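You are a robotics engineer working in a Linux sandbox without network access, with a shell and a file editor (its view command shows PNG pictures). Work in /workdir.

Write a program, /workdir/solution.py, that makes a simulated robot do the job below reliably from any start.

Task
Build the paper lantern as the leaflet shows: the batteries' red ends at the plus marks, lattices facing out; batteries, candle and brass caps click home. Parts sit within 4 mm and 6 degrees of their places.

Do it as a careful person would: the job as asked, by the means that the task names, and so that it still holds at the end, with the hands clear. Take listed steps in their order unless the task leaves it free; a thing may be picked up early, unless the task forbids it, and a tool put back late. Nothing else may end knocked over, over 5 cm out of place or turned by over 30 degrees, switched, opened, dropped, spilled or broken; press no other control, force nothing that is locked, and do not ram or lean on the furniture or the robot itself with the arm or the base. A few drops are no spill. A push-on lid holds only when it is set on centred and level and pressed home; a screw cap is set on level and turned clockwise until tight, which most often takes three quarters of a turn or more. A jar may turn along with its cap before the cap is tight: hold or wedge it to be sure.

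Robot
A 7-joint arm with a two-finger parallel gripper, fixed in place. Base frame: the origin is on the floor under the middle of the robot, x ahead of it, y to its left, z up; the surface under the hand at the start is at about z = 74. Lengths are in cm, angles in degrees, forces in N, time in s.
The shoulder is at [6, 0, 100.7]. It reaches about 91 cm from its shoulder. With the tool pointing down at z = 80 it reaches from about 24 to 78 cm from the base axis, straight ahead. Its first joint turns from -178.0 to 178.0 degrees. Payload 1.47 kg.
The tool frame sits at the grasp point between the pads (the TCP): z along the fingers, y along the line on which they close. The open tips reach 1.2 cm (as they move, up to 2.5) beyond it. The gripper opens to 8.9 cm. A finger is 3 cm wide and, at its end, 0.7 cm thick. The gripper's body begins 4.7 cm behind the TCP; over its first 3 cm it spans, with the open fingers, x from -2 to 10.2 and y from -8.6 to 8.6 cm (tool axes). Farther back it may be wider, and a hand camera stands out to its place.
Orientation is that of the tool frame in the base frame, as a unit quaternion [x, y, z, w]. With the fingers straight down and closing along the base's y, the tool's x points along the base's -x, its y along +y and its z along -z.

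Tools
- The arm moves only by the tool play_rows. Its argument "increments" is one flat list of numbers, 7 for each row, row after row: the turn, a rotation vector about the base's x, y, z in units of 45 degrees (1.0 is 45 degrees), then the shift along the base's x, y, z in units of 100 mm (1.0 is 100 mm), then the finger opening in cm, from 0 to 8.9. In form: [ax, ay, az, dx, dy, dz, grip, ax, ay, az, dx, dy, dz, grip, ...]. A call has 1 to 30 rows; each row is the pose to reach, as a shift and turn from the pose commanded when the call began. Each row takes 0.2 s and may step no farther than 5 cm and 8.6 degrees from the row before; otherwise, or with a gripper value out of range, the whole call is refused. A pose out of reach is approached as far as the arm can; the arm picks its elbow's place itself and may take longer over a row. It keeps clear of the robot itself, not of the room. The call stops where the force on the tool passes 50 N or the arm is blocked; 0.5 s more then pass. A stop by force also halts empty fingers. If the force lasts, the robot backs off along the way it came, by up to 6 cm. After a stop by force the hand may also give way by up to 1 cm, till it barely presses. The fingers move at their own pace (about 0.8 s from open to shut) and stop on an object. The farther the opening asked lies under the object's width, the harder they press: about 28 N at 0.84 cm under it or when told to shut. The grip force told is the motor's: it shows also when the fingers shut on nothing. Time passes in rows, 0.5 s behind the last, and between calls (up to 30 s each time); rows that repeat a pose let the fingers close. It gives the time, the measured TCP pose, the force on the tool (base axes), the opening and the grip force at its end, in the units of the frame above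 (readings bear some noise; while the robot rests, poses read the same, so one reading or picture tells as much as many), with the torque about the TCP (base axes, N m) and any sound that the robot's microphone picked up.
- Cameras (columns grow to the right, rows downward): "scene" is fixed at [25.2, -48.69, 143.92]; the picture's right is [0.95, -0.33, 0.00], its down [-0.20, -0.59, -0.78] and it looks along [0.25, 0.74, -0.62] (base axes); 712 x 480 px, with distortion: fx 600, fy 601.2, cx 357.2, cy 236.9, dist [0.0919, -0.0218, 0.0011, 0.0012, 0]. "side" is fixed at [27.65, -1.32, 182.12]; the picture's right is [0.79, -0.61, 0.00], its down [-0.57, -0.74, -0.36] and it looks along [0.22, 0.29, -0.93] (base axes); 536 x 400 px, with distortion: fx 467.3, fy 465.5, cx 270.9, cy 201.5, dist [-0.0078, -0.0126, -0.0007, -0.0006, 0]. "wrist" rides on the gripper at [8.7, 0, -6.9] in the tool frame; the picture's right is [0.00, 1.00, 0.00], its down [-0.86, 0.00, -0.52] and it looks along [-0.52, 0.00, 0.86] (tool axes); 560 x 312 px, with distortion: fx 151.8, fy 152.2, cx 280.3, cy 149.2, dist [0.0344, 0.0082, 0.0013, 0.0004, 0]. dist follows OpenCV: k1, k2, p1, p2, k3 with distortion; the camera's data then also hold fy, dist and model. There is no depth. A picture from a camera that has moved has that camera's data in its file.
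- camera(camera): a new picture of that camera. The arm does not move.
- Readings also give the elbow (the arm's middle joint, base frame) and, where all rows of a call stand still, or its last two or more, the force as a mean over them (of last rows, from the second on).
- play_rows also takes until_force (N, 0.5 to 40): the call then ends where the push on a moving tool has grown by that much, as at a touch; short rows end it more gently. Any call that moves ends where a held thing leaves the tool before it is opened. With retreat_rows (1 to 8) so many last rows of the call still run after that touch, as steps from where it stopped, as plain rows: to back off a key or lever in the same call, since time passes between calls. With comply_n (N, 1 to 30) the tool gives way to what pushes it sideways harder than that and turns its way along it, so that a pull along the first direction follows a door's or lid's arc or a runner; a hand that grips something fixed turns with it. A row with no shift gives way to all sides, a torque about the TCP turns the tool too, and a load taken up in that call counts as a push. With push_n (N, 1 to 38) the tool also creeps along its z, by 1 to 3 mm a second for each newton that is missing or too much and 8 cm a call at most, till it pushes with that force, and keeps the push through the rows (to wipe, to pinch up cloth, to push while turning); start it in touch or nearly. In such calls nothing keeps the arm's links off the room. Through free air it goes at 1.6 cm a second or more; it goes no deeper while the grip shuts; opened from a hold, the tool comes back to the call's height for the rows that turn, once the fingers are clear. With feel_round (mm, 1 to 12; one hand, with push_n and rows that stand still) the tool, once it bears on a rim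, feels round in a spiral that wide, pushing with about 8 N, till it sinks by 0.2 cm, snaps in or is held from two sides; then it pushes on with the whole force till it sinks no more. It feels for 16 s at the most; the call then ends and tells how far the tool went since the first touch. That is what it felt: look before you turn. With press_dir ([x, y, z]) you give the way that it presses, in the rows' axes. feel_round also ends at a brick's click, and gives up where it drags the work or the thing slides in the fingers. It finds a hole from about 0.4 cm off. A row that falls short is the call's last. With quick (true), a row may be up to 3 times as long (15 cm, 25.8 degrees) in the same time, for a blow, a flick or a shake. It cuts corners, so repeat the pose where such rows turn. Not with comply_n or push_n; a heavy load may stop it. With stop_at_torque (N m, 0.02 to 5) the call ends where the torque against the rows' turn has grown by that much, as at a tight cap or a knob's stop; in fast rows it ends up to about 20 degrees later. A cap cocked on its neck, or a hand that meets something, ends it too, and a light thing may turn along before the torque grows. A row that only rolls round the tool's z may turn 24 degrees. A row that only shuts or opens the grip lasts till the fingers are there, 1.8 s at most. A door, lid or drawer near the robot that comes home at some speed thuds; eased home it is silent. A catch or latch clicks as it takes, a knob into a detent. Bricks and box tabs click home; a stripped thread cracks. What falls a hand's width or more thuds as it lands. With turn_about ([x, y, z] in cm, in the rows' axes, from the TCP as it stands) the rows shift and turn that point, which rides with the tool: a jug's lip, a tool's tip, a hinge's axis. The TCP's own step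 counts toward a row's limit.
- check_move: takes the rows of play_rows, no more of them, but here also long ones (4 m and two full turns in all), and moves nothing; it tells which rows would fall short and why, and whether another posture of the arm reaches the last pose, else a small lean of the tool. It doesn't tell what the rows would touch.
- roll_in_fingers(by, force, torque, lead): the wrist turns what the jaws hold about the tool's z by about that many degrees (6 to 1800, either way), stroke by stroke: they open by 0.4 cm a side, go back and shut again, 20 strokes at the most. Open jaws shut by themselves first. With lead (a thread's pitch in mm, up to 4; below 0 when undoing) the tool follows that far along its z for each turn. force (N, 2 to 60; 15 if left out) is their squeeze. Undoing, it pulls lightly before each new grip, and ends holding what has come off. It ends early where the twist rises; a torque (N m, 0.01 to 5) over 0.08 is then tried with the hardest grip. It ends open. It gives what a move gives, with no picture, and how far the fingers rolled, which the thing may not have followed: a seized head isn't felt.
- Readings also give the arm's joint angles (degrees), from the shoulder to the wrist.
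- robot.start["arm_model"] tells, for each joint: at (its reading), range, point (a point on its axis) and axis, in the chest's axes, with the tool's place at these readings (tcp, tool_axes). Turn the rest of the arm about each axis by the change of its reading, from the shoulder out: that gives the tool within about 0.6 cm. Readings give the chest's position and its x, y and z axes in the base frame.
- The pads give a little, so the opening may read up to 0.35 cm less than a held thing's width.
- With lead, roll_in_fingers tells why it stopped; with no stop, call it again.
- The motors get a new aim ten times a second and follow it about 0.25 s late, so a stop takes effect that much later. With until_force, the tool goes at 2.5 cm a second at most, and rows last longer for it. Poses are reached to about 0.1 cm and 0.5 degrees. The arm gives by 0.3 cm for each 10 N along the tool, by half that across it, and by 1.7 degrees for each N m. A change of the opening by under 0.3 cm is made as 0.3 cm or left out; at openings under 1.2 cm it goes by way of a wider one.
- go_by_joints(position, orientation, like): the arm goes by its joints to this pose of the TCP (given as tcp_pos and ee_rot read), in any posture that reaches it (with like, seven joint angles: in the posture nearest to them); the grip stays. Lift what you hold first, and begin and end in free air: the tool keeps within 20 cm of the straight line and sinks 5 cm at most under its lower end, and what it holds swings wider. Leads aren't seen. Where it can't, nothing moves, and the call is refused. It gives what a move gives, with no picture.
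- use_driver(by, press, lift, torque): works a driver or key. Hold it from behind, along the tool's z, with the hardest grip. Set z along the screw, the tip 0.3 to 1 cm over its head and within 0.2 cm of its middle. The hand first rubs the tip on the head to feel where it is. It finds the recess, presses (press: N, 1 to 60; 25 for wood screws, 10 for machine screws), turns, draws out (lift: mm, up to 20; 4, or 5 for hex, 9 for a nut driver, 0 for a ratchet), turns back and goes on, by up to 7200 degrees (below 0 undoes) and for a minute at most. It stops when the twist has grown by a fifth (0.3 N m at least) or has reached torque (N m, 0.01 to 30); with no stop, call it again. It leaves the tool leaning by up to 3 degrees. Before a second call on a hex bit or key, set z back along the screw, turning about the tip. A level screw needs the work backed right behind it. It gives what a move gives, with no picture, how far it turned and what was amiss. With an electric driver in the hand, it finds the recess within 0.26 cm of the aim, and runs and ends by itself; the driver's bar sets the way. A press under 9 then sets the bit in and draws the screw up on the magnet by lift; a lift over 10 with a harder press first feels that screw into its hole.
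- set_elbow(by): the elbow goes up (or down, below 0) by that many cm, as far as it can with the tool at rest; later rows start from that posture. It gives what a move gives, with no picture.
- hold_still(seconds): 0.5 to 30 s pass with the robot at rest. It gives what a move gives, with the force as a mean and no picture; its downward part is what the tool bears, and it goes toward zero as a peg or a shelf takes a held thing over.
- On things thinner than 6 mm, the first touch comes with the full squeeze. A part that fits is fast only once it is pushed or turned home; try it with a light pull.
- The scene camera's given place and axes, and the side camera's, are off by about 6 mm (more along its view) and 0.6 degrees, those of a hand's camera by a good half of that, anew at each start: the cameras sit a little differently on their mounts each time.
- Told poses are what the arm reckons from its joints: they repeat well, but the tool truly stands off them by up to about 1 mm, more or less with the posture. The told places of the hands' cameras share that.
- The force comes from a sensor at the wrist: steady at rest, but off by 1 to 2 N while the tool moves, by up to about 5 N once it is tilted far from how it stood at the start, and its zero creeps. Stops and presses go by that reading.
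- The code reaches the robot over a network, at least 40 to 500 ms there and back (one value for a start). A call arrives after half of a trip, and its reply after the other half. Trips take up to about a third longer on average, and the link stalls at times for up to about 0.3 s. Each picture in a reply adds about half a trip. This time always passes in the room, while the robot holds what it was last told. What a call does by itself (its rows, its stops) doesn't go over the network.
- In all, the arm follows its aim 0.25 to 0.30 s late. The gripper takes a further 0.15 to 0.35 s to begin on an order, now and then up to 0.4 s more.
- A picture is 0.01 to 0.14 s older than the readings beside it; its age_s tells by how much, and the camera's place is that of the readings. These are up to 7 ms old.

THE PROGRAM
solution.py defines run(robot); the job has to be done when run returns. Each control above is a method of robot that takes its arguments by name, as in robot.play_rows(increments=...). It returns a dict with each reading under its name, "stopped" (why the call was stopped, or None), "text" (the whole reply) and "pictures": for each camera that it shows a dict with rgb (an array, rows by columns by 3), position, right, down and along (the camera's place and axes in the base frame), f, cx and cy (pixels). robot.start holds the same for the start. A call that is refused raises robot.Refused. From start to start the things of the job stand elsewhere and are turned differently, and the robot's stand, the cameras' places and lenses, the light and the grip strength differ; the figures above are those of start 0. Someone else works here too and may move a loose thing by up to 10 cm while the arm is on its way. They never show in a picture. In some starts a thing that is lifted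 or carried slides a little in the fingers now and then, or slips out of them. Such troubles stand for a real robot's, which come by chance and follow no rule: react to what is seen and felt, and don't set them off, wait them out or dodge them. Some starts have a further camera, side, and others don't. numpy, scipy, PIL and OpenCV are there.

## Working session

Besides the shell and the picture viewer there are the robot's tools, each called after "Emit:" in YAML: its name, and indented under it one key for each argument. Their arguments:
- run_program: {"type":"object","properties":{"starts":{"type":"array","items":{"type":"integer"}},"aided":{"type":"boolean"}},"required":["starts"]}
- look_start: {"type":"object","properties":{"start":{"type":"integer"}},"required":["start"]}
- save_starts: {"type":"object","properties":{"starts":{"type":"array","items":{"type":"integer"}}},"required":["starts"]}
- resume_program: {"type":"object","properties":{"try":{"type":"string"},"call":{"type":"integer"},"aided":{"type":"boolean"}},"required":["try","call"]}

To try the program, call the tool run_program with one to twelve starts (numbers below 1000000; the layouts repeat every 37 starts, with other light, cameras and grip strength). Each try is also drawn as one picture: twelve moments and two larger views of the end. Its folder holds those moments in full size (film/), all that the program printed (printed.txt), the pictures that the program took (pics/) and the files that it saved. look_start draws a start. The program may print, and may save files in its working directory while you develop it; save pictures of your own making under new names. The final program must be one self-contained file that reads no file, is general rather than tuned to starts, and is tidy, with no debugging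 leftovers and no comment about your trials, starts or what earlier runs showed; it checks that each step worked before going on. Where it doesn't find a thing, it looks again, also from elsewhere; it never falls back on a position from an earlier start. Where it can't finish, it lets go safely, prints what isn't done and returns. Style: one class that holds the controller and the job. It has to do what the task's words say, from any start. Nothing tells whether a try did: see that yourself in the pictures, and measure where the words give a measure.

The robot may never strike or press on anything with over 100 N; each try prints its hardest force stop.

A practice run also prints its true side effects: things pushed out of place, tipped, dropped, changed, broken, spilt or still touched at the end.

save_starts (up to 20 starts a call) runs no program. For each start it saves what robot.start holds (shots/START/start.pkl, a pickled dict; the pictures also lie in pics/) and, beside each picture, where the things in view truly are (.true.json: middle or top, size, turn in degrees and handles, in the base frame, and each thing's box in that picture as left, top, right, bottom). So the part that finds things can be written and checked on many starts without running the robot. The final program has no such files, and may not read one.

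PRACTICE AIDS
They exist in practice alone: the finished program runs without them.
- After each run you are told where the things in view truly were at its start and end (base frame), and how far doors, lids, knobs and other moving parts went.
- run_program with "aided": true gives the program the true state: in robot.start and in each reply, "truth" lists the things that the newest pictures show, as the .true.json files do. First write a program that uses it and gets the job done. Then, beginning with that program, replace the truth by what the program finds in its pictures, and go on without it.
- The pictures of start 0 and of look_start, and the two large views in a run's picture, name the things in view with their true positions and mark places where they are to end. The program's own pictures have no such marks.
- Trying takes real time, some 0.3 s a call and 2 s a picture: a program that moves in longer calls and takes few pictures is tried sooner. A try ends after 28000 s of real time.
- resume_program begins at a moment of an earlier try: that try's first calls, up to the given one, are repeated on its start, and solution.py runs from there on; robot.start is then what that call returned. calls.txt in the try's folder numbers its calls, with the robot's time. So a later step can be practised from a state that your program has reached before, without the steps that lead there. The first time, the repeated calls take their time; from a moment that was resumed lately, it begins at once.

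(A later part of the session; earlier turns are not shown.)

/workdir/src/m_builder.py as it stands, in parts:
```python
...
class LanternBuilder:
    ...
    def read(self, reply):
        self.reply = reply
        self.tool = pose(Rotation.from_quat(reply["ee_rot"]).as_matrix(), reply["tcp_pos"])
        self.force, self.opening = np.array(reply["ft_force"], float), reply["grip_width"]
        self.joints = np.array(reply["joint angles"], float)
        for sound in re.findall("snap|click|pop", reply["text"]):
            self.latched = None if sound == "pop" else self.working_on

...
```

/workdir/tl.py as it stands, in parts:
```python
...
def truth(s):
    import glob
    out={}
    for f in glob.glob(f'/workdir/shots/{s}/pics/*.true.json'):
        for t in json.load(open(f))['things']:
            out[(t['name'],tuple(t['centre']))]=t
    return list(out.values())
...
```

Emit:
run_program:
  starts: [40,41,42,43,44,45,46,47,48,49,50,51]
  aided: true

```text
start 40: the program ran to its end; ended at 1105 s after 593 calls; force stops 0; side effects: none; picture: runs/037_start40/film.png
truly, at the start (base frame, cm): lantern plinth middle [53.0, 27.7, 76.0], turned 44.0 degrees; grooved post middle [72.6, 16.9, 83.0], turned -51.0 degrees; grooved post middle [76.6, 11.8, 83.0], turned -51.0 degrees; grooved post middle [80.7, 6.8, 83.0], turned -51.0 degrees; grooved post middle [84.8, 1.7, 83.0], turned -51.0 degrees; cream lattice panel middle [22.6, 57.8, 80.7], turned -49.0 degrees; red lattice panel middle [32.0, 46.9, 80.7], turned -49.0 degrees; cream lattice panel middle [27.9, 62.3, 80.7], turned -49.0 degrees; red lattice panel middle [37.3, 51.4, 80.7], turned -49.0 degrees; top rail middle [60.0, -4.8, 75.1], turned 130.0 degrees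; top rail middle [63.3, 3.9, 75.4], turned -51.0 degrees; top rail middle [67.2, 7.1, 75.4], turned -51.0 degrees; top rail middle [71.1, 10.2, 75.4], turned -51.0 degrees; lantern roof middle [27.7, 32.3, 77.0], turned -26.0 degrees; lantern battery middle [72.2, -6.2, 75.9], turned 123.0 degrees; lantern battery middle [54.6, 9.8, 75.3], turned -48.0 degrees
truly, at the end (base frame, cm): lantern plinth middle [53.0, 27.7, 76.0], turned 44.0 degrees; grooved post middle [61.5, 27.6, 83.1], turned 134.0 degrees; grooved post middle [53.1, 36.2, 83.0], turned -136.0 degrees; grooved post middle [52.8, 19.2, 83.1], turned 44.0 degrees; grooved post middle [44.5, 27.8, 83.0], turned -45.0 degrees; cream lattice panel middle [57.2, 23.4, 82.7], turned 44.0 degrees; red lattice panel middle [48.6, 23.6, 82.7], turned -46.0 degrees; cream lattice panel middle [48.9, 32.0, 82.7], turned -136.0 degrees; red lattice panel middle [57.3, 31.9, 82.7], turned 134.0 degrees; top rail middle [48.8, 32.0, 89.4], turned -136.0 degrees; top rail middle [57.1, 23.4, 89.4], turned 44.0 degrees; top rail middle [48.7, 23.5, 89.4], turned -46.0 degrees; top rail middle [57.3, 31.9, 89.4], turned -46.0 degrees; lantern roof middle [52.9, 27.7, 91.7], turned -46.0 degrees; lantern battery middle [50.7, 30.2, 77.9], turned 44.0 degrees; lantern battery middle [55.4, 25.3, 77.9], turned 44.0 degrees
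The lantern is built.

start 41: the program ran to its end; ended at 1138 s after 610 calls; force stops 0; side effects: none; picture: runs/037_start41/film.png
truly, at the start (base frame, cm): lantern plinth middle [46.2, -14.2, 76.0], turned 92.0 degrees; grooved post middle [54.5, -31.3, 83.0], turned -93.0 degrees; grooved post middle [54.3, -37.8, 83.0], turned -93.0 degrees; grooved post middle [54.0, -44.3, 83.0], turned -93.0 degrees; grooved post middle [53.7, -50.8, 83.0], turned -93.0 degrees; cream lattice panel middle [46.2, 29.2, 80.7], turned -93.0 degrees; red lattice panel middle [45.4, 14.8, 80.7], turned -93.0 degrees; cream lattice panel middle [53.2, 28.8, 80.7], turned -93.0 degrees; red lattice panel middle [52.4, 14.4, 80.7], turned -93.0 degrees; top rail middle [34.0, -34.7, 75.4], turned -93.0 degrees; top rail middle [39.0, -34.9, 75.4], turned -93.0 degrees; top rail middle [44.0, -35.2, 75.4], turned -93.0 degrees; top rail middle [49.0, -35.4, 75.4], turned -93.0 degrees; lantern roof middle [34.9, 10.4, 77.1], turned -161.0 degrees; lantern battery middle [30.0, -52.1, 75.3], turned 9.0 degrees; lantern battery middle [40.0, -55.3, 75.3], turned -87.0 degrees
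truly, at the end (base frame, cm): lantern plinth middle [46.2, -14.2, 76.0], turned 92.0 degrees; grooved post middle [52.4, -20.0, 83.0], turned 92.0 degrees; grooved post middle [52.0, -8.0, 83.0], turned -178.0 degrees; grooved post middle [40.4, -20.4, 83.0], turned 2.0 degrees; grooved post middle [48.2, -8.8, 77.8], turned 60.0 degrees; cream lattice panel middle [46.2, 29.2, 80.7], turned -93.0 degrees; red lattice panel middle [45.4, 14.8, 80.7], turned -93.0 degrees; cream lattice panel middle [53.2, 28.8, 80.7], turned -93.0 degrees; red lattice panel middle [52.4, 14.4, 80.7], turned -93.0 degrees; top rail middle [34.0, -34.7, 75.4], turned -93.0 degrees; top rail middle [39.0, -34.9, 75.4], turned -93.0 degrees; top rail middle [44.0, -35.2, 75.4], turned -93.0 degrees; top rail middle [49.0, -35.4, 75.4], turned -93.0 degrees; lantern roof middle [34.9, 10.4, 77.1], turned -161.0 degrees; lantern battery middle [49.6, -14.2, 77.9], turned 92.0 degrees; lantern battery middle [42.8, -14.4, 77.9], turned 92.0 degrees
Stopped: a post was not found again
Not done: posts, cream panels, red panels, lower rails, upper rails, brass caps, roof

start 42: the program ran to its end; ended at 1195 s after 629 calls; force stops 0; side effects: none; picture: runs/037_start42/film.png
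truly, at the start (base frame, cm): lantern plinth middle [43.8, -13.7, 76.0], turned 93.0 degrees; grooved post middle [51.4, -30.9, 83.0], turned -91.0 degrees; grooved post middle [51.3, -37.4, 83.0], turned -91.0 degrees; grooved post middle [51.1, -43.9, 83.0], turned -91.0 degrees; grooved post middle [51.0, -50.4, 83.0], turned -91.0 degrees; cream lattice panel middle [47.1, 21.5, 80.7], turned -92.0 degrees; red lattice panel middle [46.6, 7.1, 80.7], turned -92.0 degrees; cream lattice panel middle [54.1, 21.3, 80.7], turned -92.0 degrees; red lattice panel middle [53.5, 6.9, 80.7], turned -92.0 degrees; top rail middle [29.7, -34.8, 75.4], turned -95.0 degrees; top rail middle [35.9, -34.9, 75.4], turned -91.0 degrees; top rail middle [40.9, -35.0, 75.4], turned -91.0 degrees; top rail middle [45.9, -35.1, 75.4], turned -91.0 degrees; lantern roof middle [33.7, 7.5, 77.1], turned -178.0 degrees; lantern battery middle [28.0, -59.5, 74.7], turned -89.0 degrees; lantern battery middle [29.4, -46.4, 75.5], turned 176.0 degrees
truly, at the end (base frame, cm): lantern plinth middle [43.8, -13.7, 76.0], turned 93.0 degrees; grooved post middle [51.3, -28.0, 82.9], turned -48.0 degrees; grooved post middle [50.1, -19.4, 83.0], turned 93.0 degrees; grooved post middle [49.6, -7.4, 83.0], turned -177.0 degrees; grooved post middle [38.1, -19.9, 83.0], turned 3.0 degrees; cream lattice panel middle [47.1, 21.5, 80.7], turned -92.0 degrees; red lattice panel middle [46.6, 7.1, 80.7], turned -92.0 degrees; cream lattice panel middle [54.1, 21.3, 80.7], turned -92.0 degrees; red lattice panel middle [53.5, 6.9, 80.7], turned -92.0 degrees; top rail middle [29.7, -34.8, 75.4], turned -95.0 degrees; top rail middle [35.9, -34.9, 75.4], turned -91.0 degrees; top rail middle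 [40.9, -35.0, 75.4], turned -91.0 degrees; top rail middle [45.9, -35.1, 75.4], turned -91.0 degrees; lantern roof middle [33.7, 7.5, 77.1], turned -178.0 degrees; lantern battery middle [47.2, -13.5, 77.9], turned 93.0 degrees; lantern battery middle [40.4, -13.9, 78.0], turned 93.0 degrees
Stopped: a post was not found again
Not done: posts, cream panels, red panels, lower rails, upper rails, brass caps, roof

start 43: the program ran to its end; ended at 3005 s after 1460 calls; force stops 0; side effects: none; picture: runs/037_start43/film.png
truly, at the start (base frame, cm): lantern plinth middle [38.1, -2.4, 76.0], turned -33.0 degrees; grooved post middle [49.6, -26.7, 83.0], turned -95.0 degrees; grooved post middle [49.0, -33.2, 83.0], turned -95.0 degrees; grooved post middle [48.4, -39.6, 83.0], turned -95.0 degrees; grooved post middle [47.7, -46.1, 83.0], turned -95.0 degrees; cream lattice panel middle [42.4, 32.6, 80.7], turned -92.0 degrees; red lattice panel middle [41.8, 18.2, 80.7], turned -92.0 degrees; cream lattice panel middle [49.4, 32.3, 80.7], turned -92.0 degrees; red lattice panel middle [48.8, 17.9, 80.7], turned -92.0 degrees; top rail middle [23.2, -21.0, 74.6], turned -84.0 degrees; top rail middle [33.9, -29.5, 75.4], turned -95.0 degrees; top rail middle [38.8, -30.0, 75.4], turned -95.0 degrees; top rail middle [43.8, -30.5, 75.4], turned -95.0 degrees; lantern roof middle [27.9, 20.2, 77.1], turned -90.0 degrees; lantern battery middle [31.0, -48.1, 75.5], turned -43.0 degrees; lantern battery middle [29.4, -38.0, 75.5], turned 80.0 degrees
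truly, at the end (base frame, cm): lantern plinth middle [38.1, -2.4, 76.0], turned -33.0 degrees; grooved post middle [29.8, -4.2, 83.0], turned -33.0 degrees; grooved post middle [46.4, -0.6, 83.0], turned 147.0 degrees; grooved post middle [39.9, -10.7, 83.0], turned 57.0 degrees; grooved post middle [36.3, 5.9, 83.0], turned -123.0 degrees; cream lattice panel middle [34.9, -7.5, 82.7], turned -33.0 degrees; red lattice panel middle [43.1, -5.6, 82.7], turned 57.0 degrees; cream lattice panel middle [41.4, 2.6, 82.7], turned 147.0 degrees; red lattice panel middle [33.1, 0.9, 82.7], turned -123.0 degrees; top rail middle [34.8, -7.5, 89.4], turned -33.0 degrees; top rail middle [41.4, 2.6, 89.4], turned -33.0 degrees; top rail middle [33.0, 0.8, 89.4], turned 57.0 degrees; top rail middle [43.1, -5.7, 89.4], turned -123.0 degrees; lantern roof middle [38.1, -0.4, 92.5], turned -132.0 degrees; lantern battery middle [36.4, -5.3, 77.9], turned -33.0 degrees; lantern battery middle [40.0, 0.4, 78.0], turned -33.0 degrees
Stopped: a roof was not found again
Not done: roof

start 44: the program ran to its end; ended at 1277 s after 566 calls; force stops 0; side effects: none; picture: runs/037_start44/film.png
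truly, at the start (base frame, cm): lantern plinth middle [42.8, 41.5, 76.0], turned -43.0 degrees; grooved post middle [59.0, 29.9, 83.0], turned -53.0 degrees; grooved post middle [62.9, 24.7, 83.0], turned -53.0 degrees; grooved post middle [66.8, 19.5, 83.0], turned -53.0 degrees; grooved post middle [70.7, 14.3, 83.0], turned -53.0 degrees; cream lattice panel middle [9.4, 68.2, 80.7], turned -38.0 degrees; red lattice panel middle [20.8, 59.4, 80.7], turned -38.0 degrees; cream lattice panel middle [13.7, 73.8, 80.7], turned -38.0 degrees; red lattice panel middle [25.1, 64.9, 80.7], turned -38.0 degrees; top rail middle [40.1, 20.1, 75.4], turned -40.0 degrees; top rail middle [49.3, 17.2, 75.4], turned -53.0 degrees; top rail middle [53.3, 20.2, 75.4], turned -53.0 degrees; top rail middle [57.3, 23.2, 75.4], turned -53.0 degrees; lantern roof middle [20.1, 46.9, 77.1], turned 147.0 degrees; lantern battery middle [57.2, 3.7, 75.9], turned -140.0 degrees; lantern battery middle [68.4, 1.9, 74.7], turned -110.0 degrees
truly, at the end (base frame, cm): lantern plinth middle [42.8, 41.5, 76.0], turned -43.0 degrees; grooved post middle [42.5, 50.0, 83.0], turned -133.0 degrees; grooved post middle [51.3, 41.8, 83.0], turned 137.0 degrees; grooved post middle [43.1, 33.0, 83.0], turned 47.0 degrees; grooved post middle [34.3, 41.2, 83.0], turned -43.0 degrees; cream lattice panel middle [38.7, 37.2, 82.7], turned -43.0 degrees; red lattice panel middle [47.2, 37.4, 82.7], turned 47.0 degrees; cream lattice panel middle [46.8, 45.9, 82.7], turned 137.0 degrees; red lattice panel middle [38.5, 45.7, 82.7], turned -133.0 degrees; top rail middle [38.7, 37.1, 89.4], turned 137.0 degrees; top rail middle [48.8, 41.3, 89.2], turned 86.0 degrees; top rail middle [53.3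, 20.2, 75.4], turned -53.0 degrees; top rail middle [57.3, 23.2, 75.4], turned -53.0 degrees; lantern roof middle [20.1, 46.9, 77.1], turned 147.0 degrees; lantern battery middle [45.2, 43.9, 77.9], turned -43.0 degrees; lantern battery middle [40.4, 39.1, 77.9], turned -43.0 degrees
Stopped: a rail could not be made out
Not done: lower rails, upper rails, brass caps, roof

start 45: the program ran to its end; ended at 1401 s after 650 calls; force stops 0; side effects: none; picture: runs/037_start45/film.png
truly, at the start (base frame, cm): lantern plinth middle [40.7, -11.5, 76.0], turned 102.0 degrees; grooved post middle [47.9, -28.2, 83.0], turned -87.0 degrees; grooved post middle [48.3, -34.7, 83.0], turned -87.0 degrees; grooved post middle [48.6, -41.2, 83.0], turned -87.0 degrees; grooved post middle [48.9, -47.6, 83.0], turned -87.0 degrees; cream lattice panel middle [40.3, 29.4, 80.7], turned -87.0 degrees; red lattice panel middle [41.0, 15.1, 80.7], turned -87.0 degrees; cream lattice panel middle [47.3, 29.8, 80.7], turned -87.0 degrees; red lattice panel middle [48.0, 15.4, 80.7], turned -87.0 degrees; top rail middle [27.7, -26.1, 75.4], turned 96.0 degrees; top rail middle [32.8, -33.3, 75.4], turned -87.0 degrees; top rail middle [37.8, -33.0, 75.4], turned -87.0 degrees; top rail middle [42.7, -32.7, 75.4], turned -87.0 degrees; lantern roof middle [32.8, 7.0, 77.1], turned -170.0 degrees; lantern battery middle [41.4, -53.9, 75.2], turned 74.0 degrees; lantern battery middle [24.6, -39.8, 75.2], turned -159.0 degrees
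truly, at the end (base frame, cm): lantern plinth middle [40.7, -11.5, 76.0], turned 102.0 degrees; grooved post middle [47.9, -16.1, 83.0], turned 102.0 degrees; grooved post middle [45.3, -4.4, 83.0], turned -167.0 degrees; grooved post middle [36.1, -18.7, 83.0], turned 12.0 degrees; grooved post middle [33.6, -6.9, 83.0], turned -78.0 degrees; cream lattice panel middle [34.9, -12.8, 82.7], turned -78.0 degrees; red lattice panel middle [42.1, -17.3, 82.7], turned 12.0 degrees; cream lattice panel middle [46.6, -10.3, 82.7], turned 102.0 degrees; red lattice panel middle [39.5, -5.6, 82.7], turned -168.0 degrees; top rail middle [34.8, -12.8, 89.4], turned 102.0 degrees; top rail middle [46.6, -10.3, 89.4], turned -78.0 degrees; top rail middle [42.0, -17.4, 89.4], turned 12.0 degrees; top rail middle [39.5, -5.6, 89.4], turned 12.0 degrees; lantern roof middle [40.7, -11.5, 91.7], turned -168.0 degrees; lantern battery middle [37.4, -12.3, 77.9], turned 102.0 degrees; lantern battery middle [44.0, -10.7, 78.0], turned 102.0 degrees
The lantern is built.

start 46: the program ran to its end; ended at 1288 s after 689 calls; force stops 0; side effects: none; picture: runs/037_start46/film.png
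truly, at the start (base frame, cm): lantern plinth middle [35.4, 23.3, 76.0], turned 129.0 degrees; grooved post middle [62.1, 20.3, 83.0], turned -44.0 degrees; grooved post middle [66.8, 15.8, 83.0], turned -44.0 degrees; grooved post middle [71.5, 11.3, 83.0], turned -44.0 degrees; grooved post middle [76.2, 6.8, 83.0], turned -44.0 degrees; cream lattice panel middle [15.2, 58.0, 80.7], turned -43.0 degrees; red lattice panel middle [25.7, 48.1, 80.7], turned -43.0 degrees; cream lattice panel middle [20.0, 63.1, 80.7], turned -43.0 degrees; red lattice panel middle [30.5, 53.2, 80.7], turned -43.0 degrees; top rail middle [45.9, 5.9, 75.4], turned 152.0 degrees; top rail middle [54.6, 6.2, 75.4], turned -44.0 degrees; top rail middle [58.0, 9.9, 75.4], turned -44.0 degrees; top rail middle [61.5, 13.5, 75.4], turned -44.0 degrees; lantern roof middle [21.1, 37.2, 77.1], turned 138.0 degrees; lantern battery middle [79.9, -5.6, 74.7], turned -147.0 degrees; lantern battery middle [66.0, -3.8, 75.9], turned -44.0 degrees
truly, at the end (base frame, cm): lantern plinth middle [35.4, 23.3, 76.0], turned 129.0 degrees; grooved post middle [36.4, 31.8, 83.0], turned -141.0 degrees; grooved post middle [43.9, 22.4, 83.1], turned 128.0 degrees; grooved post middle [34.5, 14.9, 83.0], turned 39.0 degrees; grooved post middle [27.0, 24.3, 83.1], turned -51.0 degrees; cream lattice panel middle [30.7, 19.7, 82.7], turned -52.0 degrees; red lattice panel middle [39.2, 18.7, 82.7], turned 39.0 degrees; cream lattice panel middle [40.1, 27.2, 82.7], turned 128.0 degrees; red lattice panel middle [31.7, 28.1, 82.7], turned -141.0 degrees; top rail middle [30.8, 19.6, 89.4], turned -51.0 degrees; top rail middle [40.1, 27.1, 89.4], turned 129.0 degrees; top rail middle [39.2,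 18.7, 89.4], turned 38.0 degrees; top rail middle [31.7, 28.0, 89.4], turned 39.0 degrees; lantern roof middle [35.4, 23.4, 91.7], turned 128.0 degrees; lantern battery middle [32.7, 21.3, 77.9], turned 129.0 degrees; lantern battery middle [38.0, 25.5, 77.9], turned 129.0 degrees
The lantern is built.

start 47: the program ran to its end; ended at 2481 s after 1107 calls; force stops 0; side effects: none; picture: runs/037_start47/film.png
truly, at the start (base frame, cm): lantern plinth middle [47.4, -0.9, 76.0], turned 179.0 degrees; grooved post middle [53.0, -18.8, 83.0], turned -88.0 degrees; grooved post middle [53.2, -25.3, 83.0], turned -88.0 degrees; grooved post middle [53.4, -31.8, 83.0], turned -88.0 degrees; grooved post middle [53.6, -38.3, 83.0], turned -88.0 degrees; cream lattice panel middle [45.7, 37.2, 80.7], turned -80.0 degrees; red lattice panel middle [48.2, 23.0, 80.7], turned -80.0 degrees; cream lattice panel middle [52.6, 38.4, 80.7], turned -80.0 degrees; red lattice panel middle [55.1, 24.3, 80.7], turned -80.0 degrees; top rail middle [32.7, -23.8, 75.4], turned -88.0 degrees; top rail middle [37.5, -25.5, 75.4], turned 84.0 degrees; top rail middle [42.7, -23.5, 75.4], turned -88.0 degrees; top rail middle [47.7, -23.3, 75.4], turned -88.0 degrees; lantern roof middle [36.3, 17.0, 77.1], turned 45.0 degrees; lantern battery middle [48.7, -34.6, 75.5], turned -176.0 degrees; lantern battery middle [36.5, -44.2, 75.3], turned 94.0 degrees
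truly, at the end (base frame, cm): lantern plinth middle [47.5, -0.8, 76.0], turned 179.0 degrees; grooved post middle [53.5, 5.1, 83.0], turned 179.0 degrees; grooved post middle [53.4, -6.9, 83.0], turned 89.0 degrees; grooved post middle [41.4, -6.7, 83.0], turned -1.0 degrees; grooved post middle [41.6, 5.3, 83.0], turned -90.0 degrees; cream lattice panel middle [47.4, -6.8, 82.7], turned -1.0 degrees; red lattice panel middle [41.4, -0.7, 82.7], turned -91.0 degrees; cream lattice panel middle [47.6, 5.2, 82.7], turned 179.0 degrees; red lattice panel middle [53.5, -0.9, 82.7], turned 89.0 degrees; top rail middle [47.6, 5.2, 89.4], turned -1.0 degrees; top rail middle [47.3, -6.7, 89.4], turned 179.0 degrees; top rail middle [41.5, -0.7, 89.4], turned -91.0 degrees; top rail middle [51.1, -11.3, 82.8], turned -99.0 degrees; lantern roof middle [36.3, 17.0, 77.1], turned 45.0 degrees; lantern battery middle [47.6, 2.6, 77.9], turned 179.0 degrees; lantern battery middle [47.5, -4.2, 77.9], turned 179.0 degrees
Stopped: a rail was not found again
Not done: upper rails, brass caps, roof

start 48: the program ran to its end; ended at 2001 s after 1025 calls; force stops 0; side effects: none; picture: runs/037_start48/film.png
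truly, at the start (base frame, cm): lantern plinth middle [50.1, 4.2, 76.0], turned 44.0 degrees; grooved post middle [52.0, -15.0, 83.0], turned -90.0 degrees; grooved post middle [52.0, -21.5, 83.0], turned -90.0 degrees; grooved post middle [52.0, -28.0, 83.0], turned -90.0 degrees; grooved post middle [52.0, -34.5, 83.0], turned -90.0 degrees; cream lattice panel middle [44.1, 44.2, 80.7], turned -89.0 degrees; red lattice panel middle [44.3, 29.8, 80.7], turned -89.0 degrees; cream lattice panel middle [51.1, 44.3, 80.7], turned -89.0 degrees; red lattice panel middle [51.3, 29.9, 80.7], turned -89.0 degrees; top rail middle [28.8, -22.2, 75.2], turned 87.0 degrees; top rail middle [36.6, -19.3, 75.4], turned -90.0 degrees; top rail middle [41.6, -19.3, 75.4], turned -90.0 degrees; top rail middle [46.6, -19.3, 75.4], turned -90.0 degrees; lantern roof middle [34.1, 23.0, 77.1], turned 92.0 degrees; lantern battery middle [31.0, -10.1, 75.5], turned -166.0 degrees; lantern battery middle [37.3, -40.2, 74.7], turned 176.0 degrees
truly, at the end (base frame, cm): lantern plinth middle [50.1, 4.2, 76.0], turned 44.0 degrees; grooved post middle [58.6, 4.1, 83.0], turned 134.0 degrees; grooved post middle [50.2, 12.7, 83.0], turned -136.0 degrees; grooved post middle [50.0, -4.2, 83.0], turned 44.0 degrees; grooved post middle [41.6, 4.3, 83.0], turned -46.0 degrees; cream lattice panel middle [54.3, 0.0, 82.7], turned 44.0 degrees; red lattice panel middle [45.8, 0.0, 82.7], turned -46.0 degrees; cream lattice panel middle [45.9, 8.6, 82.7], turned -136.0 degrees; red lattice panel middle [54.5, 8.4, 82.7], turned 134.0 degrees; top rail middle [46.0, 8.5, 89.4], turned -136.0 degrees; top rail middle [54.3, -0.1, 89.4], turned 44.0 degrees; top rail middle [45.9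, 0.0, 89.4], turned -46.0 degrees; top rail middle [54.5, 8.5, 89.7], turned -46.0 degrees; lantern roof middle [34.1, 23.0, 77.1], turned 92.0 degrees; lantern battery middle [52.5, 1.8, 78.0], turned 44.0 degrees; lantern battery middle [47.7, 6.7, 78.0], turned 44.0 degrees
Stopped: there is no way to take a rail
Not done: upper rails, brass caps, roof

start 49: the program ran to its end; ended at 1119 s after 602 calls; force stops 0; side effects: none; picture: runs/037_start49/film.png
truly, at the start (base frame, cm): lantern plinth middle [41.6, 38.1, 76.0], turned -157.0 degrees; grooved post middle [60.8, 30.0, 83.0], turned -45.0 degrees; grooved post middle [65.4, 25.4, 83.0], turned -45.0 degrees; grooved post middle [70.0, 20.9, 83.0], turned -45.0 degrees; grooved post middle [74.7, 16.3, 83.0], turned -45.0 degrees; cream lattice panel middle [9.0, 70.0, 80.7], turned -37.0 degrees; red lattice panel middle [20.5, 61.4, 80.7], turned -37.0 degrees; cream lattice panel middle [13.2, 75.6, 80.7], turned -37.0 degrees; red lattice panel middle [24.7, 67.1, 80.7], turned -37.0 degrees; top rail middle [49.5, 12.5, 75.4], turned -45.0 degrees; top rail middle [53.0, 16.0, 75.4], turned -45.0 degrees; top rail middle [56.5, 19.6, 75.4], turned -45.0 degrees; top rail middle [60.1, 23.2, 75.4], turned -45.0 degrees; lantern roof middle [17.4, 47.6, 77.1], turned -135.0 degrees; lantern battery middle [48.9, 4.7, 74.7], turned 141.0 degrees; lantern battery middle [71.6, 7.7, 75.5], turned -123.0 degrees
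truly, at the end (base frame, cm): lantern plinth middle [41.6, 38.1, 76.0], turned -157.0 degrees; grooved post middle [44.8, 46.0, 83.0], turned -156.0 degrees; grooved post middle [49.5, 34.9, 83.0], turned 113.0 degrees; grooved post middle [33.7, 41.3, 83.0], turned -67.0 degrees; grooved post middle [62.9, 24.3, 82.9], turned -25.0 degrees; cream lattice panel middle [9.0, 70.0, 80.7], turned -37.0 degrees; red lattice panel middle [20.5, 61.4, 80.7], turned -37.0 degrees; cream lattice panel middle [13.2, 75.6, 80.7], turned -37.0 degrees; red lattice panel middle [24.7, 67.1, 80.7], turned -37.0 degrees; top rail middle [49.5, 12.6, 75.4], turned -45.0 degrees; top rail middle [53.0, 16.1, 75.4], turned -45.0 degrees; top rail middle [56.4, 19.6, 75.4], turned -46.0 degrees; top rail middle [60.4, 23.6, 75.4], turned -42.0 degrees; lantern roof middle [17.4, 47.6, 77.1], turned -135.0 degrees; lantern battery middle [43.0, 35.0, 77.9], turned -157.0 degrees; lantern battery middle [40.3, 41.2, 77.9], turned -157.0 degrees
Stopped: a post was not found again
Not done: posts, cream panels, red panels, lower rails, upper rails, brass caps, roof

start 50: the program ran to its end; ended at 1249 s after 597 calls; force stops 0; side effects: none; picture: runs/037_start50/film.png
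truly, at the start (base frame, cm): lantern plinth middle [43.2, 41.2, 76.0], turned -58.0 degrees; grooved post middle [61.2, 31.0, 83.0], turned -50.0 degrees; grooved post middle [65.4, 26.1, 83.0], turned -50.0 degrees; grooved post middle [69.6, 21.1, 83.0], turned -50.0 degrees; grooved post middle [73.8, 16.1, 83.0], turned -50.0 degrees; cream lattice panel middle [14.6, 67.9, 80.7], turned -48.0 degrees; red lattice panel middle [24.2, 57.2, 80.7], turned -48.0 degrees; cream lattice panel middle [19.9, 72.6, 80.7], turned -48.0 degrees; red lattice panel middle [29.4, 61.8, 80.7], turned -48.0 degrees; top rail middle [48.4, 14.6, 75.4], turned -50.0 degrees; top rail middle [52.2, 17.8, 75.4], turned -50.0 degrees; top rail middle [56.0, 21.1, 75.4], turned -50.0 degrees; top rail middle [59.8, 24.3, 75.4], turned -50.0 degrees; lantern roof middle [13.1, 48.5, 77.1], turned -84.0 degrees; lantern battery middle [53.0, 2.9, 75.1], turned -120.0 degrees; lantern battery middle [69.7, 5.7, 74.7], turned -136.0 degrees
truly, at the end (base frame, cm): lantern plinth middle [43.2, 41.2, 76.0], turned -58.0 degrees; grooved post middle [45.1, 49.4, 83.0], turned -147.0 degrees; grooved post middle [51.5, 39.3, 83.1], turned 122.0 degrees; grooved post middle [34.9, 43.0, 83.0], turned -58.0 degrees; grooved post middle [41.4, 32.9, 83.0], turned 33.0 degrees; cream lattice panel middle [48.3, 44.3, 82.7], turned 123.0 degrees; red lattice panel middle [46.5, 36.1, 82.7], turned 32.0 degrees; cream lattice panel middle [38.2, 37.9, 82.7], turned -58.0 degrees; red lattice panel middle [40.1, 46.2, 82.7], turned -148.0 degrees; top rail middle [38.1, 38.0, 89.4], turned 123.0 degrees; top rail middle [48.3, 44.4, 89.4], turned 122.0 degrees; top rail middle [46.5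, 36.1, 89.4], turned 32.0 degrees; top rail middle [40.0, 46.2, 89.4], turned 32.0 degrees; lantern roof middle [43.2, 41.1, 91.7], turned -147.0 degrees; lantern battery middle [46.1, 43.0, 77.9], turned -58.0 degrees; lantern battery middle [40.3, 39.4, 77.9], turned -58.0 degrees
The lantern is built.

start 51: the program ran to its end; ended at 2272 s after 1083 calls; force stops 0; side effects: none; picture: runs/037_start51/film.png
truly, at the start (base frame, cm): lantern plinth middle [47.8, 4.5, 76.0], turned -111.0 degrees; grooved post middle [50.7, -13.8, 83.0], turned -83.0 degrees; grooved post middle [51.5, -20.2, 83.0], turned -83.0 degrees; grooved post middle [52.3, -26.7, 83.0], turned -83.0 degrees; grooved post middle [53.1, -33.1, 83.0], turned -83.0 degrees; cream lattice panel middle [46.3, 43.7, 80.7], turned -90.0 degrees; red lattice panel middle [46.3, 29.3, 80.7], turned -90.0 degrees; cream lattice panel middle [53.3, 43.7, 80.7], turned -90.0 degrees; red lattice panel middle [53.3, 29.3, 80.7], turned -90.0 degrees; top rail middle [31.0, -20.5, 75.4], turned -83.0 degrees; top rail middle [36.0, -19.9, 75.4], turned -83.0 degrees; top rail middle [40.9, -19.3, 75.4], turned -83.0 degrees; top rail middle [45.9, -18.7, 75.4], turned -83.0 degrees; lantern roof middle [32.7, 24.1, 77.1], turned -10.0 degrees; lantern battery middle [26.2, -36.3, 74.7], turned 60.0 degrees; lantern battery middle [45.6, -42.2, 74.7], turned 28.0 degrees
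truly, at the end (base frame, cm): lantern plinth middle [47.9, 4.5, 76.0], turned -111.0 degrees; grooved post middle [55.6, 7.9, 83.0], turned 158.0 degrees; grooved post middle [51.2, -3.3, 83.0], turned 68.0 degrees; grooved post middle [44.4, 12.3, 83.0], turned -111.0 degrees; grooved post middle [40.1, 1.1, 83.0], turned -22.0 degrees; cream lattice panel middle [53.4, 2.3, 82.7], turned 69.0 degrees; red lattice panel middle [45.7, -1.1, 82.7], turned -22.0 degrees; cream lattice panel middle [42.2, 6.7, 82.7], turned -111.0 degrees; red lattice panel middle [50.0, 10.2, 82.7], turned 159.0 degrees; top rail middle [42.3, 6.8, 89.4], turned 69.0 degrees; top rail middle [53.5, 2.4, 89.4], turned 69.0 degrees; top rail middle [45.8, -1.0, 89.4], turned -21.0 degrees; top rail middle [50.3, 2.9, 90.6], turned -45.0 degrees; lantern roof middle [32.7, 24.1, 77.1], turned -10.0 degrees; lantern battery middle [44.7, 5.8, 77.9], turned -111.0 degrees; lantern battery middle [51.1, 3.4, 77.9], turned -111.0 degrees
Stopped: a rail was not found again
Not done: upper rails, brass caps, roof
```

```bash
cd /workdir
cat > dev/drops2.py <<'EOF'
"outcome of each practice drop (drop=2)"
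import glob,json,sys,re
TR={'battery':'battery','post':'post','rail':'rail','roof':'roof','candle':'candle','cap':'cap'}
for d in sorted(glob.glob(f'/workdir/runs/{sys.argv[1]}_*')):
    T=[(int(l.split(' ',1)[0]),json.loads(l.split(' ',1)[1])) for l in open(d+'/truth.log')]; L=open(d+'/log.txt').read().split('\n')
    for i,l in enumerate(L):
        if ' dropping ' not in l: continue
        n=int(l.split()[0]); name=l.split()[3]
        last=max(m for m,t in T if m<n); before=[x[1] for m,t in T if m<n for x in t if name in x[0]]
        new=[x[1:] for m,t in T if n<m<n+40 for x in t if name in x[0] and min(sum((a-b)**2 for a,b in zip(x[1],q)) for q in before)>1][:1]
        tr=[]; end=None
        for x in L[i+3:]:
            if ' dropping ' in x or ' END ' in x: end='..' if 'dropping' in x else 'FAIL'; break
            if ' check ' in x and name in x and len(x.split())>3: 
                j=L.index(x)
                if not any('TROUBLE' in y or 'locate' in y for y in L[j+1:j+3] if '---' not in y and int(y.split()[0])<=int(x.split()[0])+8 and 'TROUBLE' in y): end='OK %d'%(int(x.split()[0])-n); break
            if 'TROUBLE' in x: tr.append(x.split('TROUBLE ')[1][:26])
        print(d.split('start')[1],n,name,'toPl',l.split()[-1],new,end,len(tr),sorted(set(tr)))
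EOF
python dev/drops2.py 037 | cut -c1-190
```

```text
Traceback (most recent call last):
  File "/workdir/dev/drops2.py", line 16, in <module>
    if not any('TROUBLE' in y or 'locate' in y for y in L[j+1:j+3] if '---' not in y and int(y.split()[0])<=int(x.split()[0])+8 and 'TROUBLE' in y): end='OK %d'%(int(x.split()[0])-n); break
           ~~~^^^^^^^^^^^^^^^^^^^^^^^^^^^^^^^^^^^^^^^^^^^^^^^^^^^^^^^^^^^^^^^^^^^^^^^^^^^^^^^^^^^^^^^^^^^^^^^^^^^^^^^^^^^^^^^^^^^^^^^^^^^^^^^^^^^^^
  File "/workdir/dev/drops2.py", line 16, in <genexpr>
    if not any('TROUBLE' in y or 'locate' in y for y in L[j+1:j+3] if '---' not in y and int(y.split()[0])<=int(x.split()[0])+8 and 'TROUBLE' in y): end='OK %d'%(int(x.split()[0])-n); break
                                                                                             ~~~~~~~~~^^^
IndexError: list index out of range
```

```bash
cd /workdir && ls && wc -l src/* && cat dev/drops2.py
```

```text
build.py
dev
final_028.py
pics
runs
shots
solution.py
src
src_021
src_022
src_024
src_025
src_026
src_027
src_030
src_031
src_031b
src_032
src_033
src_036
start0
tl.py
v
   214 src/a_geom.py
   273 src/b_model.py
   216 src/c_fit.py
   322 src/d_find.py
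   469 src/e_plan.py
   837 src/m_builder.py
  2331 total
"outcome of each practice drop (drop=2)"
import glob,json,sys,re
TR={'battery':'battery','post':'post','rail':'rail','roof':'roof','candle':'candle','cap':'cap'}
for d in sorted(glob.glob(f'/workdir/runs/{sys.argv[1]}_*')):
    T=[(int(l.split(' ',1)[0]),json.loads(l.split(' ',1)[1])) for l in open(d+'/truth.log')]; L=open(d+'/log.txt').read().split('\n')
    for i,l in enumerate(L):
        if ' dropping ' not in l: continue
        n=int(l.split()[0]); name=l.split()[3]
        last=max(m for m,t in T if m<n); before=[x[1] for m,t in T if m<n for x in t if name in x[0]]
        new=[x[1:] for m,t in T if n<m<n+40 for x in t if name in x[0] and min(sum((a-b)**2 for a,b in zip(x[1],q)) for q in before)>1][:1]
        tr=[]; end=None
        for x in L[i+3:]:
            if ' dropping ' in x or ' END ' in x: end='..' if 'dropping' in x else 'FAIL'; break
            if ' check ' in x and name in x and len(x.split())>3: 
                j=L.index(x)
                if not any('TROUBLE' in y or 'locate' in y for y in L[j+1:j+3] if '---' not in y and int(y.split()[0])<=int(x.split()[0])+8 and 'TROUBLE' in y): end='OK %d'%(int(x.split()[0])-n); break
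            if 'TROUBLE' in x: tr.append(x.split('TROUBLE ')[1][:26])
        print(d.split('start')[1],n,name,'toPl',l.split()[-1],new,end,len(tr),sorted(set(tr)))
```

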